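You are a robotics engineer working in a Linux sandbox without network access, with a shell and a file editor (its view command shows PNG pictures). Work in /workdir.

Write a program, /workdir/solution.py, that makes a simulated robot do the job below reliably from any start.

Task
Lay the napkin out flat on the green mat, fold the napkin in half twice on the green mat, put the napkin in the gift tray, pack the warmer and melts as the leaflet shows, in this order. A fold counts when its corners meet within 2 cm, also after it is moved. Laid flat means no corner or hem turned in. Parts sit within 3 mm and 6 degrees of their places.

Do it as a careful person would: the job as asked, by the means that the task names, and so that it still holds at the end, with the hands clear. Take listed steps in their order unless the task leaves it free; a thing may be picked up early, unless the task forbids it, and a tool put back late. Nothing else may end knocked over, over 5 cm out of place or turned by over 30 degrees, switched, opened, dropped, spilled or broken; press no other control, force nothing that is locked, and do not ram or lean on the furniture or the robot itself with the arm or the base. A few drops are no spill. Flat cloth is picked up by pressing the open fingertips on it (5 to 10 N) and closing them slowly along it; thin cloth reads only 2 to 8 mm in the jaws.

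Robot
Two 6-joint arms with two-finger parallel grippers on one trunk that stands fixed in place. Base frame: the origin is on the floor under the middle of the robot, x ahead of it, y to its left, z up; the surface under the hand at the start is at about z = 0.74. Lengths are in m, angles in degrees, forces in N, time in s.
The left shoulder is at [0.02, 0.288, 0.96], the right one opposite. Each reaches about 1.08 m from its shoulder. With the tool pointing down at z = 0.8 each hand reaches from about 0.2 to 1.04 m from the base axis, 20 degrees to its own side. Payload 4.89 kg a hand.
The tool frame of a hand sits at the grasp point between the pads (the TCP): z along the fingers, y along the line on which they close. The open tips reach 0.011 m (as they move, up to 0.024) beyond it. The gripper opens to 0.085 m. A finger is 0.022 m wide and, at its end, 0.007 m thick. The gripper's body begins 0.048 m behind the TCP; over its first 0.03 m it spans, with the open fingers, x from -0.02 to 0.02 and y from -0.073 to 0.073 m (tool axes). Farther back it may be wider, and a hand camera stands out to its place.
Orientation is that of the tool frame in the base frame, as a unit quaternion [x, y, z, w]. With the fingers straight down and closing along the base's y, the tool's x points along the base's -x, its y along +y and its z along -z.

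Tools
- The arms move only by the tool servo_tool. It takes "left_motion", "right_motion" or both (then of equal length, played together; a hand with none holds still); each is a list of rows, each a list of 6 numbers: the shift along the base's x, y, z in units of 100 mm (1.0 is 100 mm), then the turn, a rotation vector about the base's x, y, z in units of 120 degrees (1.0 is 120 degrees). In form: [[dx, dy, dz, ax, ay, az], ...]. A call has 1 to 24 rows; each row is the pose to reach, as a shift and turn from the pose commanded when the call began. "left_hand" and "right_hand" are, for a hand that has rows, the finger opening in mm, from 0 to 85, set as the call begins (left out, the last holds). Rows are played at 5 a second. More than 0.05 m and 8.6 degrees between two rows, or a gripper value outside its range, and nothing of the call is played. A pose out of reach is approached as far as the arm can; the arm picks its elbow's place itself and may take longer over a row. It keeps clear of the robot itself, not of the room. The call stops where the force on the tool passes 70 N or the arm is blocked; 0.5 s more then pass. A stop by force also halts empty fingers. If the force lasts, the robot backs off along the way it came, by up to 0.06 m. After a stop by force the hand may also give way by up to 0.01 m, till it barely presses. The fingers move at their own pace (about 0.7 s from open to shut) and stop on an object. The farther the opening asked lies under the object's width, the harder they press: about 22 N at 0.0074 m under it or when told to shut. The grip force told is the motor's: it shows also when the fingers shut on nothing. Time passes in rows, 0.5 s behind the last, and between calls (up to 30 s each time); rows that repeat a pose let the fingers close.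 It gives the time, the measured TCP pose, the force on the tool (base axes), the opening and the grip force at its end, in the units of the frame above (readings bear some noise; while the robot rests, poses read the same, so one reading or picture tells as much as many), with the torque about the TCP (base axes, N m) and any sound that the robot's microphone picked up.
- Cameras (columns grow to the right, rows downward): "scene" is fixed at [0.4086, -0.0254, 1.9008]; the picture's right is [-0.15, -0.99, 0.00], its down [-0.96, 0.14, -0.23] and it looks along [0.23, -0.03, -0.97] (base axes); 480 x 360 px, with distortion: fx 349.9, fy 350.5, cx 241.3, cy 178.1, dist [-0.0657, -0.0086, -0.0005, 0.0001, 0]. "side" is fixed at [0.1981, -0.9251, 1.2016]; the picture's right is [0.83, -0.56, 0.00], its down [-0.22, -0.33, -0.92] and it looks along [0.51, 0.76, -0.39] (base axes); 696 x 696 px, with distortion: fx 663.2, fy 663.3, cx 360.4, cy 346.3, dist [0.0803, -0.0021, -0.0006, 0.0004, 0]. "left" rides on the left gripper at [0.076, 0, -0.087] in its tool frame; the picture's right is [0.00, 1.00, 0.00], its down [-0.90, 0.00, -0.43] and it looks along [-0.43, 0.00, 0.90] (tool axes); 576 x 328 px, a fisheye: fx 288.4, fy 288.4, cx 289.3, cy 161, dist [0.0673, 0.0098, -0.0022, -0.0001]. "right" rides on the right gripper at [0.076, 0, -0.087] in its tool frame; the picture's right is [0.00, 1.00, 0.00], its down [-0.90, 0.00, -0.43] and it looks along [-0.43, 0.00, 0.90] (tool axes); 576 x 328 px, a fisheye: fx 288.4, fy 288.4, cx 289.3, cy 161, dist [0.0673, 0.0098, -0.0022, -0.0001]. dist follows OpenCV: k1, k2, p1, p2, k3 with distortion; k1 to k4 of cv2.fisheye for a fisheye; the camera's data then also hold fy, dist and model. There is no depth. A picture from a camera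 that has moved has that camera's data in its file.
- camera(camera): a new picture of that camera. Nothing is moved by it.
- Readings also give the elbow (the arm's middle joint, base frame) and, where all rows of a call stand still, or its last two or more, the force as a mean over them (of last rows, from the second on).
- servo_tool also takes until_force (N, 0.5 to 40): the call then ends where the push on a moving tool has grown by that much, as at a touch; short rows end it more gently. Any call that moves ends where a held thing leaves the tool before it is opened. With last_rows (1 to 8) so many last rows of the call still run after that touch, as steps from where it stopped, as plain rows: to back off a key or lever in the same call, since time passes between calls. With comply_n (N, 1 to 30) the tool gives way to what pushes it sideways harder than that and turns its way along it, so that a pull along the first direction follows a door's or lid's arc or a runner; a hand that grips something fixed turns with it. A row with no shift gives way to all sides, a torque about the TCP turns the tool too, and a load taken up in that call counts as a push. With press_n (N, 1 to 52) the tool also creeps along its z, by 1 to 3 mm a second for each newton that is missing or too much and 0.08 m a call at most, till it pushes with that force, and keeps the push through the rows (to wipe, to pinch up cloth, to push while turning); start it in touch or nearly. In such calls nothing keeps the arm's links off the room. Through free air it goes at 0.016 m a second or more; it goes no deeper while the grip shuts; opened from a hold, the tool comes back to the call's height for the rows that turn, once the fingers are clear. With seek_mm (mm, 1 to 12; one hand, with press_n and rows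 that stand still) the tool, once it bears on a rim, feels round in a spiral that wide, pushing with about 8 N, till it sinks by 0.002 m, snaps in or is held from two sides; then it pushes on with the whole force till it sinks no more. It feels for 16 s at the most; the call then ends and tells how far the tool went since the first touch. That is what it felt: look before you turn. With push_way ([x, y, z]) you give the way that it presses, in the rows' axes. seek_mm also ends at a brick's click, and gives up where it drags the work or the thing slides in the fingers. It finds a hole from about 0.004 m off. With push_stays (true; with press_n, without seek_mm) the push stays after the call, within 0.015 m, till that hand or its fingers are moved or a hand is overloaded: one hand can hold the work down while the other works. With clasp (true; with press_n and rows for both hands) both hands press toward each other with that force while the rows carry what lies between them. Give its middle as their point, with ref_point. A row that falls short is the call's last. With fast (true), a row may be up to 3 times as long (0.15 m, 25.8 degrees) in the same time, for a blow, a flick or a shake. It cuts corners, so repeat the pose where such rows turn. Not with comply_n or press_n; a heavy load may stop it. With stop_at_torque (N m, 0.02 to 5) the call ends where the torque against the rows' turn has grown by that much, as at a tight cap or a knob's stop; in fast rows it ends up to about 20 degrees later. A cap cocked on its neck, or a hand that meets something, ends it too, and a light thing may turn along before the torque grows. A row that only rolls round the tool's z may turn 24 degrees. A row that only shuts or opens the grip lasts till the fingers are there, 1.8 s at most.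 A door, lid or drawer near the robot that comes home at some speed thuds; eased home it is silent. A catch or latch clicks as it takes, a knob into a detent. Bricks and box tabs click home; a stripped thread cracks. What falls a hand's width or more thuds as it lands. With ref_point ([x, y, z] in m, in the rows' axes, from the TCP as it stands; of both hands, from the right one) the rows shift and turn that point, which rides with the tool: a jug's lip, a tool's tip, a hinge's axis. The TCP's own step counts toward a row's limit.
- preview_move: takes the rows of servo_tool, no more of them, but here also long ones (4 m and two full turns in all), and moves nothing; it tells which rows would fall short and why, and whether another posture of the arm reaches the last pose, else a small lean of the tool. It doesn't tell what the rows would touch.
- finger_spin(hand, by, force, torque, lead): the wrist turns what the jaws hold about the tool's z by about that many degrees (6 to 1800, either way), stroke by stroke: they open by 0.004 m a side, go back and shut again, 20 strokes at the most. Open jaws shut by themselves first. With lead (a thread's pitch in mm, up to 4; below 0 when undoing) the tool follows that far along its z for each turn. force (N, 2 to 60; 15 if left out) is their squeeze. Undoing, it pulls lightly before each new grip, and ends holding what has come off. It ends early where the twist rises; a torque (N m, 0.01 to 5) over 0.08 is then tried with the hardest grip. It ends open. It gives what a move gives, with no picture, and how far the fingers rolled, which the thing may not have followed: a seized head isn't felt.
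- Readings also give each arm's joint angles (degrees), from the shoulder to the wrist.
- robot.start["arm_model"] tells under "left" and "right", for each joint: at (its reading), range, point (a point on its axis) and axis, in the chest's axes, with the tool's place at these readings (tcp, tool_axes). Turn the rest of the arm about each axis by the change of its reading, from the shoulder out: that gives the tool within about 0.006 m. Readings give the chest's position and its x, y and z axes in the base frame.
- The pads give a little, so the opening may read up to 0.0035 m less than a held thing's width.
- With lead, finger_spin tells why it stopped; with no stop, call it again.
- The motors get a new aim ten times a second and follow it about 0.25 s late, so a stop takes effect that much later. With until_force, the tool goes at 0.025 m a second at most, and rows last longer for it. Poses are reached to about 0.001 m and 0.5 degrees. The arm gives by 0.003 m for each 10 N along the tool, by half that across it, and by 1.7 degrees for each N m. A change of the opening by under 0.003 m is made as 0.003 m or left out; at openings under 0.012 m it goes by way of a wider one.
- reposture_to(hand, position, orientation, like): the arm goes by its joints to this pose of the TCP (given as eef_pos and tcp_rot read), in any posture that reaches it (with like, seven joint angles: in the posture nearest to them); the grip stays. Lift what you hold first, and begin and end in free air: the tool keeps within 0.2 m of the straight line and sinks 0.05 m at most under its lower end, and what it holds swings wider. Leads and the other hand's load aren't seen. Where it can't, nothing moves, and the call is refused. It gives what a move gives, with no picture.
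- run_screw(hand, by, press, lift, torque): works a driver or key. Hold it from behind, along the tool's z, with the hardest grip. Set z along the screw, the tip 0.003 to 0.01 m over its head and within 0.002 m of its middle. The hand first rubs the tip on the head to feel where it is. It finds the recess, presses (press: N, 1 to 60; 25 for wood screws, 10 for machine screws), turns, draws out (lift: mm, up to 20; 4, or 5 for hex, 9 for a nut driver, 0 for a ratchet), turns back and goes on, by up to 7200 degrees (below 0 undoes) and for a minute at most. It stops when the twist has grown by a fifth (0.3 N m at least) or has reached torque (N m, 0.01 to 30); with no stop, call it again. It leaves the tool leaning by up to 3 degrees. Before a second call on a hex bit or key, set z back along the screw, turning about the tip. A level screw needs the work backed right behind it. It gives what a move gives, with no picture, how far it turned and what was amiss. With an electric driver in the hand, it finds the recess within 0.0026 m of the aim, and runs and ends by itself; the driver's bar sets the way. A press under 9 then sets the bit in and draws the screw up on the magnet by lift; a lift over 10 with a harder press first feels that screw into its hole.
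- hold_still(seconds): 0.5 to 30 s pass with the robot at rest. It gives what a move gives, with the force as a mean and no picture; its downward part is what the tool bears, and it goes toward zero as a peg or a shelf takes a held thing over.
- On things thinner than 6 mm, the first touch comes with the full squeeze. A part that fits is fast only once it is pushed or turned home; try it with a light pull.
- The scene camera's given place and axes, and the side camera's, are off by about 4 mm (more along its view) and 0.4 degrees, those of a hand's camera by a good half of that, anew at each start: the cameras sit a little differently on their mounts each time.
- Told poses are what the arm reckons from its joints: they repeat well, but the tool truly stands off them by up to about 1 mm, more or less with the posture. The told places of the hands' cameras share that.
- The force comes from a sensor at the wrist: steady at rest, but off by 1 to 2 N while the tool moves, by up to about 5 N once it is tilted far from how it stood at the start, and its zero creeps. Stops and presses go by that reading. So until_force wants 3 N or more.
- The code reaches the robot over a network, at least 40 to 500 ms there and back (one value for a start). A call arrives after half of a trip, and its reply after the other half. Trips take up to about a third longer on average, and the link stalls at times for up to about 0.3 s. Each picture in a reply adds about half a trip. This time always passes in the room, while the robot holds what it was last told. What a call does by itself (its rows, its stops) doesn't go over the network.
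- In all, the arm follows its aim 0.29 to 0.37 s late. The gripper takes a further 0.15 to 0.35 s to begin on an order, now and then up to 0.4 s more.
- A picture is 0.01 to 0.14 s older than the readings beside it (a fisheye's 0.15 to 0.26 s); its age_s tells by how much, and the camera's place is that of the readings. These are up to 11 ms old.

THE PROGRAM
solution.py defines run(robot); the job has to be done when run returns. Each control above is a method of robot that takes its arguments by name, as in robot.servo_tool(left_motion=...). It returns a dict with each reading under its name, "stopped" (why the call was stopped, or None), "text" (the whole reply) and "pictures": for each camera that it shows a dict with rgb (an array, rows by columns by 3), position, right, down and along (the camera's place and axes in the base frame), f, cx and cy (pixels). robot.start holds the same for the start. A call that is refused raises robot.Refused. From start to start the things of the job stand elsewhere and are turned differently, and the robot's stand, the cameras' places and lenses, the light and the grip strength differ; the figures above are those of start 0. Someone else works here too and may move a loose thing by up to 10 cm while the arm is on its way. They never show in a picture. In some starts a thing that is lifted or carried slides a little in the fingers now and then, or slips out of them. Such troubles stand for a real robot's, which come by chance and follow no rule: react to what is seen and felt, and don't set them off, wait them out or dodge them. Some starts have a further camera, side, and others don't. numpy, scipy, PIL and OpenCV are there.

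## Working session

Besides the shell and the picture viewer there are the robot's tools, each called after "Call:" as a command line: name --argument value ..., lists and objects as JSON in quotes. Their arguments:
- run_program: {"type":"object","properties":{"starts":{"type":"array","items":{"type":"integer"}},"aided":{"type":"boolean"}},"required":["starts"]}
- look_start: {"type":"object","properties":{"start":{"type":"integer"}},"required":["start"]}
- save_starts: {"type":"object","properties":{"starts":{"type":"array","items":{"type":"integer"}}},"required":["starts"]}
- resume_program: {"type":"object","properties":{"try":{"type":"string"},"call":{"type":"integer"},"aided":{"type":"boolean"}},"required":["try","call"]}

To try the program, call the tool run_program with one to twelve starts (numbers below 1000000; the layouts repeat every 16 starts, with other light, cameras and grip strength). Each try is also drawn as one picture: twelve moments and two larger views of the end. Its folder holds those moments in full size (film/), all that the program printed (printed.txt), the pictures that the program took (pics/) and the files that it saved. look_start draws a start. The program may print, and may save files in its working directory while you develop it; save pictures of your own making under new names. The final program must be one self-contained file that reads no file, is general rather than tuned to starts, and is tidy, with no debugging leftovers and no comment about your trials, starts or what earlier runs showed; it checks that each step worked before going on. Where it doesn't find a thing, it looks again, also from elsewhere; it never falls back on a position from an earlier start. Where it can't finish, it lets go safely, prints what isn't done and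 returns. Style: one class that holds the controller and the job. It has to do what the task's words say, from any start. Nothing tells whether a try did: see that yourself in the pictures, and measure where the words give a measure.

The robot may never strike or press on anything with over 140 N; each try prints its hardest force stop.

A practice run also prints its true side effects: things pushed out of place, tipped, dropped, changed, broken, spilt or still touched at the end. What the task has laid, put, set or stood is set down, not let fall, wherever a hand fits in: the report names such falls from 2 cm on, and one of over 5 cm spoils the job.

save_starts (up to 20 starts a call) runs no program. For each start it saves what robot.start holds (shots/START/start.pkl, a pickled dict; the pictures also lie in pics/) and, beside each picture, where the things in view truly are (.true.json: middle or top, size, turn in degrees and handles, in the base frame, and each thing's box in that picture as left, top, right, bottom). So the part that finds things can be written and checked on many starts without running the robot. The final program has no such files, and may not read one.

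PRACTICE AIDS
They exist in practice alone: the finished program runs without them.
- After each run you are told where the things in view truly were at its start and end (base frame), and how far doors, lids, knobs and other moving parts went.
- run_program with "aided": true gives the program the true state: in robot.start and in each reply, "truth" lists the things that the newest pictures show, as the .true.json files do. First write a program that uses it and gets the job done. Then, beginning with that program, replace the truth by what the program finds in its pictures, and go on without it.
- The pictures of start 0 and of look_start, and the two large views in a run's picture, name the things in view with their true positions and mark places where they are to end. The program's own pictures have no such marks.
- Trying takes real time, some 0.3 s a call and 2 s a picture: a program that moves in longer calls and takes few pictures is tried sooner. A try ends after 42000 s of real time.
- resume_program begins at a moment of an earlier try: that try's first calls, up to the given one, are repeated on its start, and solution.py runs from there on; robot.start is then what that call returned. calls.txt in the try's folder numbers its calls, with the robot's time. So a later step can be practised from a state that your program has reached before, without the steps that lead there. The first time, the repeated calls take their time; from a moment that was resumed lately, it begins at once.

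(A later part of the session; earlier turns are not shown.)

```bash
cd /workdir; ls; cat mk.sh; wc -l src/*
```

```text
cc.py
crop.py
ds.py
err.json
err2.json
fake.py
fq.py
ft.py
ft2.py
geo.py
lefts.py
lg.sh
lib.py
mk.sh
mont.py
old
p1.py
p2.py
p3.py
p4.py
p5.py
p6.py
p7.py
p8.py
pick.py
pics
pk.py
runs
sh.py
shots
show.py
sidecrop.py
sides.py
sk.py
solution.py
sq.py
src
st.py
start0
strip.py
sub.py
t1.py
t2.py
t3.py
t4.py
t5.py
t6.py
tail_notes.py
tip2.py
tipcrop.py
tips1.py
v
#!/bin/sh
cd /workdir; python3 - "$1" <<'P'
import sys,ast
r=lambda n: open(f'src/{n}.py').read()
h=r('a_head'); i=h.index('\n\ndef unit'); p=r('a2_parts'); j=p.index('\n\ndef circle')
import os
s=h[:i]+p[:j]+h[i:].rstrip('\n')+'\n'+p[j:]+''.join(r(n) for n in ('b_motion','c_cloth_vision','d_cloth','e_parts_vision','f_pack','g_job') if os.path.exists(f'src/{n}.py'))
if sys.argv[1]!='final': s+=r('z_dev')+r('x_common')+r(sys.argv[1])
ast.parse(s); open('solution.py','w').write(s)
P
   175 src/a2_parts.py
    97 src/a_head.py
   137 src/b_motion.py
   126 src/c_cloth_vision.py
   496 src/d_cloth.py
    95 src/e_parts_vision.py
   272 src/f_pack.py
    83 src/g_job.py
     5 src/run1.py
    35 src/run10.py
    31 src/run11.py
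    13 src/run12.py
    34 src/run13.py
    36 src/run14.py
    30 src/run15.py
    15 src/run16.py
     9 src/run17.py
    30 src/run18.py
    19 src/run19.py
    28 src/run2.py
     7 src/run20.py
     6 src/run21.py
    25 src/run22.py
     9 src/run23.py
     6 src/run24.py
    37 src/run25.py
    71 src/run26.py
    13 src/run3.py
    19 src/run4.py
    27 src/run5.py
    26 src/run6.py
    31 src/run7.py
    33 src/run8.py
    34 src/run9.py
    70 src/x_common.py
    58 src/z_dev.py
  2238 total
```

```bash
cd /workdir; cat src/d_cloth.py
```

```text
    # ------------------------------------------------------------------ handling the napkin

    def on_mat(self, x, y):
        return self.mat + (x, y)

    def park(self, hand):
        return self.aim(hand, self.on_mat(-0.12, 0.27) if hand == "left" else self.on_mat(-0.17, -0.44), 1.0)

    def survey(self):
        """Look down on the whole mat with the left hand, the right one out of the way."""
        self.go({"left": [self.raised("left", 0.86), self.aim("left", self.on_mat(-0.11, 0.02), 1.17)],
                 "right": [self.raised("right", 0.86), self.park("right")]}, grip=dict.fromkeys(HANDS, 85))
        return self.see_cloth(self.look("left"))

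    def right_view(self):
        """Look at the near half of the mat with the right hand, while the left one holds the napkin."""
        self.go({"right": [self.raised("right", 0.86), self.aim("right", self.on_mat(-0.19, -0.12), 1.02, 30)]},
                grip={"right": 85})
        return self.see_cloth(self.look("right"))

    def fingers(self, hand, xy, up, yaw, lean=(0.0, 0.0), opening=0.0):
        """The pose with the fingertips over xy and their lowest corner `up` above the mat."""
        pose = self.aim(hand, xy, TABLE + up, yaw, lean, finger_reach(opening))
        return pose + np.abs(self.attitude(pose).as_matrix()[2, :2]) @ (0.011, opening / 2 + 0.007) * UP

    def pinch_pose(self, hand, xy, up, yaw):
        """Fingertips level over xy; to reach, the hand leans along its heading and turns outward."""
        out = heading(xy - ARM_AXIS[hand])
        for share in np.linspace(0.0, 1.0, 10):
            way = yaw + share * wrap(out - yaw, 180)
            for slant in np.arange(0, 14 + 20 * share, 2) * np.sign(unit(way) @ unit(out)):
                pose = self.placed(xy, TABLE + up + 0.011 * abs(np.sin(np.radians(slant))), way, slant * unit(way), TIP)
                if self.reaches(hand, pose + 0.07 * UP):
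                    return pose
        return pose

    def awkward(self, hand, xy, inward):
        """From 0 up: how badly a hand gets at a place, for its reach and for the leaflet."""
        pose = self.pinch_pose(hand, xy, 0.0, inward)
        by_leaflet = xy[0] > self.mat[0] + 0.17 and xy[1] < self.mat[1] - 0.1
        return abs(wrap(pose[3] - inward, 180)) / 30 + norm(pose[4:]) / 40 + 2 * by_leaflet

    def hover(self, spots, turn=0.0):
        """Open the jaws over spots of the napkin. spots: hand -> (xy, way in which the cloth will leave).

        turn is how far the hands will have to turn afterwards.
        """
        poses = {}
        for hand, (xy, inward) in spots.items():
            facing = self.facing(hand, xy)
            options = [facing + wrap(inward + flip - facing) for flip in (0, 180)]
            yaw = min(options, key=lambda yaw: max(abs(yaw - facing), abs(yaw + turn - facing), 160))
            poses[hand] = [self.raised(hand, 0.85), self.pinch_pose(hand, xy, 0.075, yaw)]
        return not self.go(poses, grip=dict.fromkeys(spots, 38))

    def nip(self, spots):
        """From hovering, press the open fingertips on the spots and shut them. Returns the hands that got nothing."""
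        yaws = {hand: self.pose(hand)[3] + wrap(inward - self.pose(hand)[3], 180) for hand, (_, inward) in spots.items()}
        self.go({hand: self.pinch_pose(hand, xy, 0.005, yaws[hand]) for hand, (xy, _) in spots.items()}, speed=0.15)
        self.bear_down(spots, 6)
        self.stay(spots, grip=0, press_n=6)
        for hand, (_, inward) in spots.items():
            self.twist[hand] = inward - self.pose(hand)[3]
        return self.empty(spots)

    def pinch(self, targets, inset, turn=0.0, corner=True):
        """Pinch the napkin up at points of its outline. targets: hand -> (point, way into the napkin)."""
        for deeper in (0.0, 0.008):
            spots = {hand: (point + inset * unit(inward), inward) for hand, (point, inward) in targets.items()}
            if not self.hover(spots, turn):
                return False
            for hand, (point, inward) in targets.items():
                cloth = self.see_cloth(self.look(hand))
                near = np.zeros((0, 2)) if cloth is None else cloth["outline"][norm(cloth["outline"] - point) < 0.028]
                if len(near) < 8:
                    return False
                point = near[np.argmin(near @ unit(inward) if corner else norm(near - point))]
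                spots[hand] = (point + (inset + deeper) * unit(inward), inward)
            targets = {hand: targets[hand] for hand in self.nip(spots)}
            if not targets:
                return True
            self.let_go(targets)
        return False

    def bear_down(self, hands, force):
        for _ in range(4):
            self.stay(hands, 3, press_n=force)
            if all(self.now[hand + "_ft_force"][2] > 0.7 * force for hand in hands):
                break

    def holds(self, hand, thinnest=0.0003):
        return thinnest < self.width(hand) < 0.018 and self.now[hand + "_grasp_force"] > 1.2

    def empty(self, hands):
        """The hands that have shut on next to nothing, once their fingers have come to rest."""
        if any(self.now[hand + "_grasp_force"] < 5 for hand in hands):
            self.stay(hands)
        return [hand for hand in hands if not self.holds(hand, 0.0011)]

    def holding(self, hand, xy, up, inward):
        """A pose with the fingertips `up` over xy and the held cloth leaving them along inward."""
        now = self.pose(hand)[3]
        aside = 200 * max(xy[1] - 0.24, 0.0) * (hand == "right")
        return self.aim(hand, xy, TABLE + up, now + wrap(inward - self.twist[hand] - now), (0.0, aside), TIP)

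    def abreast(self, middle, up, way, span, splay=45):
        """Poses for both hands on one edge of the napkin, which lies square to way."""
        side = 1 if -135 < wrap(way) <= 45 else -1
        return {hand: self.holding(hand, middle + sign * span / 2 * unit(way + 90), up, way - sign * splay)
                for hand, sign in (("left", side), ("right", -side))}

    def carry(self, stations, speed=0.22):
        """Take the napkin through stations; tells whether the hands still hold it."""
        stopped = self.go({hand: [station[hand] for station in stations] for hand in stations[0]}, speed=speed)
        return not stopped and all(self.holds(hand) for hand in stations[0])

    def grip_point(self, hand):
        pose = self.pose(hand)
        return pose[:3] + self.attitude(pose).apply([0.0, 0.0, TIP])

    def grip_middle(self):
        return (self.grip_point("left")[:2] + self.grip_point("right")[:2]) / 2

    def span(self):
        return norm(self.grip_point("left")[:2] - self.grip_point("right")[:2])

    def tension(self):
        across = unit(heading(self.grip_point("left") - self.grip_point("right")))
        return (np.array(self.now["right_ft_force"]) - self.now["left_ft_force"])[:2] @ across / 2

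    def tauten(self, station, span, most, step):
        """Move the hands apart until the cloth between them pulls. station: span -> poses. Returns the span then."""
        while self.tension() < 0.8 and span < most:
            span = min(span + step, most)
            if not self.carry([station(span)]):
                return None
        return span

    def let_go(self, hands):
        self.stay(hands, grip=36)
        self.go({hand: self.raised(hand, 0.85) for hand in hands})

    def smooth_corners(self):
        """Open the jaws on the held corners and stroke those outward."""
        self.bear_down(HANDS, 3)
        self.stay(HANDS, grip=30, press_n=3)
        poses = {hand: self.pose(hand) for hand in HANDS}
        self.go({hand: pose - np.pad(0.02 * unit(pose[3] + self.twist[hand]), (0, 4)) for hand, pose in poses.items()},
                0.03, press_n=3)
        self.go({hand: self.raised(hand, 0.85) for hand in HANDS})

    def abandon(self):
        """Lay whatever is still held down on the mat."""
        lifted = [hand for hand in HANDS if self.holds(hand) and self.pose(hand)[2] > TABLE + 0.08]
        others = [hand for hand in HANDS if hand not in lifted]
        if others:
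            self.let_go(others)
        if lifted:
            poses = {hand: self.pose(hand) for hand in lifted}
            middle = np.mean([pose[:2] for pose in poses.values()], 0)
            if others:
                self.go({others[0]: [self.raised(others[0], 0.9), self.park(others[0])]})
            self.go({hand: [self.raised(hand, TABLE + 0.4)]
                     + [self.aim(hand, pose[:2] - middle + self.on_mat(x, 0.02), TABLE + up, pose[3])
                        for x, up in ((-0.18, 0.4), (0.08, 0.04))] for hand, pose in poses.items()})
            self.let_go(lifted)

    # ------------------------------------------------------------------ spreading the napkin

    def trail(self, cloth, tip):
        """Hang the napkin by a tip in front of the table and draw it back over the edge.

        Its lowest corner is wiped out straight and ends nearest to the robot.
        """
        inward, fill = self.inward_at(cloth, tip)
        facing = self.facing("left", self.mat)
        yaw = facing + wrap(inward - facing)
        turn = min((wrap(-160 - inward) + more for more in (-360, 0, 360)),
                   key=lambda turn: min(max(abs(yaw + flip - facing), abs(yaw + flip + turn - facing), 160)
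                                        for flip in (-180, 0, 180)) + abs(turn) / 1000)
        self.note("tip", cloth, [tip])
        if not self.pinch({"left": (tip, inward)}, 0.027 if fill > 0.2 else 0.034, turn):
            return False
        yaw = self.pose("left")[3]

        def at(xy, up, share=1.0):
            return {"left": self.aim("left", xy, TABLE + up, yaw + share * turn, ahead=TIP)}

        brink = self.on_mat(-0.35, -0.1)
        return (self.carry([at(tip + 0.04 * unit(inward), 0.15, 0.0), at(self.on_mat(-0.1, -0.04), 0.47, 0.0)])
                and self.carry([at(brink, 0.47), at(brink, 0.21)])
                and self.carry([at(self.on_mat(-0.15, -0.08), 0.2), at(self.on_mat(0.11, 0.04), 0.09),
                                at(self.on_mat(0.23, 0.12), 0.015)]))

    def open_up(self, cloth):
        """From any heap to a napkin that lies roughly square."""
        def bluntness(point):
            inward, fill = self.inward_at(cloth, point)
            return fill + 0.1 * self.awkward("left", point, inward) + 0.3 * sum(norm(point - old) < 0.04 for old in self.tips_tried)

        tip = min(cloth["outline"][::4], key=bluntness)
        self.tips_tried.append(tip)
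        for _ in range(4):
            if not self.trail(cloth, tip):
                return False
            cloth, grip = self.right_view(), self.grip_point("left")[:2]
            if cloth is None:
                return False
            tip = cloth["outline"][np.argmax(norm(cloth["outline"] - grip))]
            self.note(f"trail L={norm(tip - grip):.3f}", cloth, [tip])
            if norm(tip - grip) > 0.4:
                break
            self.let_go(["left"])
            self.go({"right": self.park("right")})
        else:
            return False

        ring = cloth["outline"][np.abs(norm(cloth["outline"] - tip) - 0.095) < 0.002]
        hem = ring[np.argmin(ring @ unit(heading(grip - tip) + 90))]
        if not self.pinch({"right": (hem, self.inward_at(cloth, hem, 0.03)[0])}, 0.015, corner=False):
            return False
        span = self.span() - 0.005

        def at(x, up):
            return self.abreast(self.on_mat(x, span / 2 - 0.14), up, 0, span, splay=80)

        if not (self.carry([{hand: self.raised(hand, 0.9) for hand in HANDS}, at(-0.1, 0.31)])
                and self.carry([at(-0.34, 0.31), at(-0.34, 0.19)])
                and self.carry([at(-0.17, 0.18), at(0.07, 0.04), at(0.11, 0.012)])):
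            return False
        line = heading(self.grip_point("left") - self.grip_point("right"))
        self.let_go(["right"])
        cloth, grip = self.right_view(), self.grip_point("left")[:2]
        if cloth is None:
            return False
        tip = cloth["outline"][np.argmax(cloth["outline"] @ unit(line + 90))]
        self.note(f"corner d={norm(tip - grip):.3f}", cloth, [tip])
        return (0.22 < norm(tip - grip) < 0.35 and self.pinch({"right": (tip, self.inward_at(cloth, tip)[0])}, INSET)
                and self.lay(0, min(self.span(), 0.275)))

    def lay(self, way, span):
        """With two neighbouring corners held, hang the napkin and lay it out along x."""
        high = self.on_mat(-0.03, 0.0)
        if not self.carry([{hand: self.raised(hand, 0.86) for hand in HANDS}, self.abreast(high, 0.34, way, span)]):
            return False
        span = self.tauten(lambda wide: self.abreast(high, 0.34, way, wide), span, NAPKIN + 0.003 - 1.41 * INSET, 0.007)
        if span is None:
            return False
        self.note(f"hang span {span:.3f}", side=True)

        def at(x, up):
            return self.abreast(self.on_mat(x, 0.0 if way else 0.02), up, way, span)

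        if way:
            laid = (self.carry([at(-0.34, 0.34), at(-0.34, 0.24)])
                    and self.carry([at(-0.15, 0.22), at(0.075, 0.05), at(0.115, 0.008)]))
        else:
            laid = (self.carry([at(0.17, 0.315)])
                    and self.carry([at(0.15, 0.29), at(0.06, 0.245), at(-0.15, 0.04), at(-0.172, 0.006)]))
        if laid:
            self.smooth_corners()
        return laid

    @staticmethod
    def hem_targets(corners, first):
        """Which hand takes which end of the hem that runs from the corner `first` to the next one."""
        one, other = corners[first]["tip"], corners[(first + 1) % 4]["tip"]
        way = heading(other - one) + 90
        ends = [(one, way - 45), (other, way + 45)]
        return dict(zip(HANDS, ends[::-1] if first in (1, 2) else ends))

    def spread(self, cloth):
        """One step toward a flat napkin: lay it again by its best hem, or open it up from a tip."""
        corners, (sides, _) = self.corners(cloth), self.measure(cloth)

        def doubt(first):
            targets = self.hem_targets(corners, first).items()
            return (min(corners[first]["flaw"], 2) + min(corners[(first + 1) % 4]["flaw"], 2)
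                    + abs(sides[first] - NAPKIN) / 0.02 + max(sides[first - 2] - min(sides[first - 1], sides[first - 3]) - 0.02, 0) / 0.02
                    + 0.7 * self.hems_tried.count(first) + 0.3 * (first > 0)
                    + sum(self.awkward(hand, point + 0.03 * unit(inward), inward) for hand, (point, inward) in targets))

        first = min(range(4), key=doubt)
        if cloth["area"] > 0.062 and sides[first] > 0.24 and len(self.hems_tried) < (5 if cloth["area"] > 0.09 else 3):
            self.hems_tried.append(first)
            self.w("hem", first, [round(doubt(k), 1) for k in range(4)])
            return (self.pinch(self.hem_targets(corners, first), INSET, 90 * (first % 2))
                    and self.lay(180 * (first in (1, 2)), min(self.span(), 0.29)))
        self.hems_tried = []
        return self.open_up(cloth)

    # ------------------------------------------------------------------ folding and stowing the napkin

    def drape(self, cloth):
        """The first fold: pinch both ends of the middle line, let the halves hang together and draw them down."""
        corners = self.corners(cloth)
        hems = {"left": corners[2:], "right": corners[:2]}

        def spots():
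            far, near = (np.mean([corner["tip"] for corner in hems[hand]], 0) + (0.0, 0.0015) for hand in HANDS)
            line = heading(near - far)
            return {"left": (far + 0.02 * unit(line), line), "right": (near - 0.02 * unit(line), line + 180)}

        if not self.hover(spots()):
            return False
        for hand in HANDS:
            seen = self.see_cloth(self.look(hand))
            hems[hand] = [seen and self.corner_near(seen, corner["tip"], corner["inward"], 0.025) for corner in hems[hand]]
            if not all(hems[hand]):
                return False
        self.note("tips " + str([np.round((k["tip"] - self.mat) * 1000).astype(int).tolist() for h in HANDS for k in hems[h]]))
        if self.nip(spots()):
            return False
        start, span = self.grip_middle(), self.span() + 0.004
        goal = self.on_mat(-0.025, np.interp(self.mat[1], [0.15, 0.25], [-0.1, -0.13]))

        def at(origin, left, up, wide=None):
            return self.abreast(origin + (0.0, left), up, -90, wide or span, splay=90)

        if not self.carry([at(start, 0.0, 0.06, self.span()), at(start, 0.0, 0.19), at(goal, 0.215, 0.19)], 0.15):
            return False
        span = self.tauten(lambda wide: at(goal, 0.215, 0.19, wide), span, span + 0.016, 0.004)
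        self.note(f"hang {span}", side=True)
        if span is None or not self.carry([at(goal, 0.205, 0.16), at(goal, 0.135, 0.135), at(goal, 0.09, 0.1),
                                           at(goal, 0.0, 0.011)], 0.14):
            return False
        self.stay(HANDS, grip=24)
        self.carry([at(goal, -0.04, 0.009), at(goal, -0.045, 0.09)], 0.12)
        return True

    def side_by_side(self, middle, up, line, span, tilt=0.0, opening=0.0, apart=(0.0, 0.0)):
        """Poses for both hands on a line from left to right, their jaws closing across it and tilted ahead.

        The wrists lean apart by two angles. To keep a tilt, a hand that would fall short leans along the line.
        """
        poses = {}
        for hand, side, yaw, least in zip(HANDS, (-1, 1), (line, line + 180), apart):
            for pitch in least + np.arange(0, 22 if tilt else 1, 2):
                lean = tilt * unit(line + 90) + pitch * unit(yaw)
                poses[hand] = self.fingers(hand, middle + side * span / 2 * unit(line), up, yaw, lean, opening)
                if np.allclose(poses[hand][4:], lean):
                    break
        return poses

    def ends_seen(self, ends, inward):
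        """The left and the right end of an edge again, each from the hand that is over it. None if not there."""
        across = unit(heading(ends[1] - ends[0]))
        found = [self.square_corner(self.see_cloth(self.look(hand)), end, np.array([side * across, unit(inward)]))
                 for hand, end, side in zip(HANDS, ends, (1, -1))]
        self.note("ends " + str([None if f is None else np.round((f - self.mat) * 1000, 1).tolist() for f in [*ends, *found]]))
        return None if any(end is None for end in found) else np.array(found)

    def with_inner_fingers_still(self, opening, **options):
        """Change the opening of both hands so that the fingers on the napkin's side keep their place."""
        inward = unit(heading(self.grip_point("right") - self.grip_point("left")) + 90)
        for hand in HANDS:
            options[hand + "_motion"] = [[*(5 * (self.width(hand) - max(opening, 0.004)) * inward).tolist(), 0.0, 0.0, 0.0, 0.0]]
            options[hand + "_hand"] = 1000 * opening
        self.call("servo_tool", **options)

    def sweep(self, cloth, openings, tilt, inset, span):
        """Pin the napkin with one finger of each hand and sweep all layers of its near edge up against that finger.

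        The left hand stands `inset` from the edge's left end. Returns where the two ends lay, or None.
        """
        ends = np.array([corner["tip"] for corner in self.corners(cloth)[:2]])

        def at(up):
            line = heading(ends[1] - ends[0])
            middle = ends[0] + (inset + span / 2) * unit(line) + (openings[0] / 2 - 0.008) * unit(line + 90)
            return self.side_by_side(middle, up, line, span, tilt, openings[0])

        if self.go({hand: [self.raised(hand, 0.86), pose] for hand, pose in at(0.05).items()},
                   grip=dict.fromkeys(HANDS, 1000 * openings[0])):
            return None
        ends = self.ends_seen(ends, heading(ends[1] - ends[0]) + 90)
        if ends is None or self.go(at(0.003), 0.15):
            return None
        self.bear_down(HANDS, 5)
        for opening in [*openings[1:], 0.0]:
            self.with_inner_fingers_still(opening, press_n=5)
        self.stay(HANDS, 3)
        empty = self.empty(HANDS)
        self.note(f"swept {self.width('left')} {self.width('right')}", shot=True)
        return None if empty else ends

    def turn_over(self, cloth):
        """The second fold: carry the near end over to the far one and stroke its hems out."""
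        far = np.array([corner["tip"] for corner in self.corners(cloth)[:1:-1]])
        near = self.sweep(cloth, [0.044], 3, self.FOLD_INSET, 0.152 - self.FOLD_INSET)
        if near is None:
            return False
        start, span, line = self.grip_middle(), self.span(), heading(near[1] - near[0])
        from_left = (start - near[0]) @ unit(line)

        def lifted(ahead, up):
            return self.side_by_side(start + ahead * unit(line + 90), up, line, span)

        def landed(ahead, up, opening=0.0, wider=0.0):
            way = heading(far[1] - far[0])
            middle = far[0] + (from_left - wider / 2) * unit(way) + (ahead - 0.033) * unit(way + 90)
            return self.side_by_side(middle, up, way, span + wider, 0.0, opening)

        if not self.carry([lifted(0.01, 0.025), lifted(0.04, 0.06), lifted(0.09, 0.1)], 0.16):
            return False
        below = self.see_cloth(self.look("left"))
        self.note("lifted", below)
        if below is not None and (((below["outline"] - near[0]) @ unit(line + 90)) < 0.045).sum() > 40:
            self.carry([lifted(0.04, 0.06), lifted(0.01, 0.025), lifted(0.0, 0.008)], 0.16)
            return False
        for stations in ([lifted(0.15, 0.11), landed(-0.05, 0.075)], None):
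            if not self.carry(stations or [landed(-0.018, 0.035)], 0.16):
                return False
            again = self.ends_seen(far, heading(far[1] - far[0]) - 90)
            far = far if again is None else again
        if not self.carry([landed(0.0, 0.008)], 0.1):
            return False
        self.go(landed(0.0, 0.008, 0.04), grip=dict.fromkeys(HANDS, 40))
        self.note("opened", shot=True)
        out = self.FOLD_INSET - 0.009
        self.carry([landed(ahead, up, 0.04, share * out) for ahead, up, share in
                    ((0.016, 0.01, 0.0), (0.024, 0.022, 0.3), (0.035, 0.02, 0.7), (0.042, 0.013, 0.9), (0.046, 0.006, 1.0))], 0.06)
        self.bear_down(HANDS, 3)
        self.note("stroked", shot=True)
        self.carry([landed(0.046, 0.05, 0.04, out)], 0.1)
        return True

    def stow(self, cloth):
        """Take the folded napkin by its last fold, swing it toward the tray and draw it over the rim into the bay."""
        deep = self.DEEP
        ends = self.sweep(cloth, np.linspace(deep + 0.008, 0.016, 4), self.TILT, 0.016, 0.142)
        if ends is None:
            return False
        start, span, line = self.grip_middle(), self.span(), heading(ends[1] - ends[0])
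        square = np.degrees(self.tray[5])

        def held(middle, up, way, share=1.0):
            return self.side_by_side(middle, up, way, span - 0.006 * share, apart=(13 * share, 5.5 * share))

        def swung(turn):
            way = (self.on_tray(BAY + 0.004, 0.22) - start) * (unit(turn)[1], 1 - unit(turn)[0])
            return held(start + way, 0.01, line + (square - line) * turn / 90, np.clip(turn / 60 - 0.25, 0, 1))

        def over_bay(left, up):
            return held(self.on_tray(BAY + 0.004, left), up, square)

        if not self.carry([swung(turn) for turn in range(0, 91, 15)], 0.1):
            return False
        self.note(f"swung {self.width('left')} {self.width('right')}", side=True)
        end = deep - NAPKIN / 4 - 0.008
        if not self.carry([over_bay(0.145, 0.054), over_bay(0.06, 0.054)], 0.1):
            return False
        self.note("over", side=True)
        if not self.carry([over_bay(end + 0.02, 0.036), over_bay(end, 0.024)], 0.08):
            return False
        self.note("landed", side=True, shot=True)
        for opening in (0.028, deep - 0.008):
            self.with_inner_fingers_still(opening, press_n=3)
        self.note("unpleated", shot=True)
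        self.go({hand: self.pose(hand) + 0.09 * UP for hand in HANDS}, 0.12)
        return True

    def is_stowed(self, widest):
        """Whether the napkin lies within the bay as a square that is no wider than widest."""
        bay, turn = self.on_tray(BAY, 0.0), np.degrees(self.tray[5])
        self.go({"left": self.park("left")})
        self.go({"right": self.aim("right", bay - (0.02, 0.0), 0.98)}, grip={"right": 85})
        xy = grid(bay, 0.17, 0.17, CELL)
        mask = largest(self.napkin_mask(self.watch(), xy, TABLE + 0.022))
        if mask.sum() * CELL ** 2 < 0.7 * (NAPKIN / 2) ** 2:
            self.note("stowed: not seen")
            return False
        sides = np.array(cv2.minAreaRect(xy[mask].astype(np.float32) * 1000)[1]) / 1000
        farthest = np.abs((xy[mask] - bay) @ np.column_stack([unit(turn), unit(turn + 90)])).max()
        self.note(f"stowed {np.round(sides * 1000)} {farthest:.3f}", side=True)
        return sides.max() < widest and farthest < 0.116

    def fetch(self):
        """Find the napkin where it is off the mat and bring it back."""
        self.go({"left": [self.raised("left", 0.9), self.park("left")]})
        for pic in self.overviews():
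            xy = grid(self.on_mat(-0.05, -0.35), 0.24, 0.35, CELL)
            depth = ndimage.distance_transform_edt(self.napkin_mask(pic, xy, TABLE + 0.025)) * CELL
            if depth.max() > 0.025:
                break
        else:
            return False
        spot = xy.reshape(-1, 2)[np.argmax(depth)]
        self.move(self.raised("right", 0.95), self.pinch_pose("right", spot, 0.08, 0), opening=0.05)
        self.move(self.pinch_pose("right", spot, 0.0, 0), speed=0.025, until_force=4)
        self.bear_down(["right"], 8)
        self.stay(["right"], grip=0, press_n=8)
        if not self.empty(["right"]):
            self.move(self.raised("right", 0.9))
        self.abandon()
        return True
```

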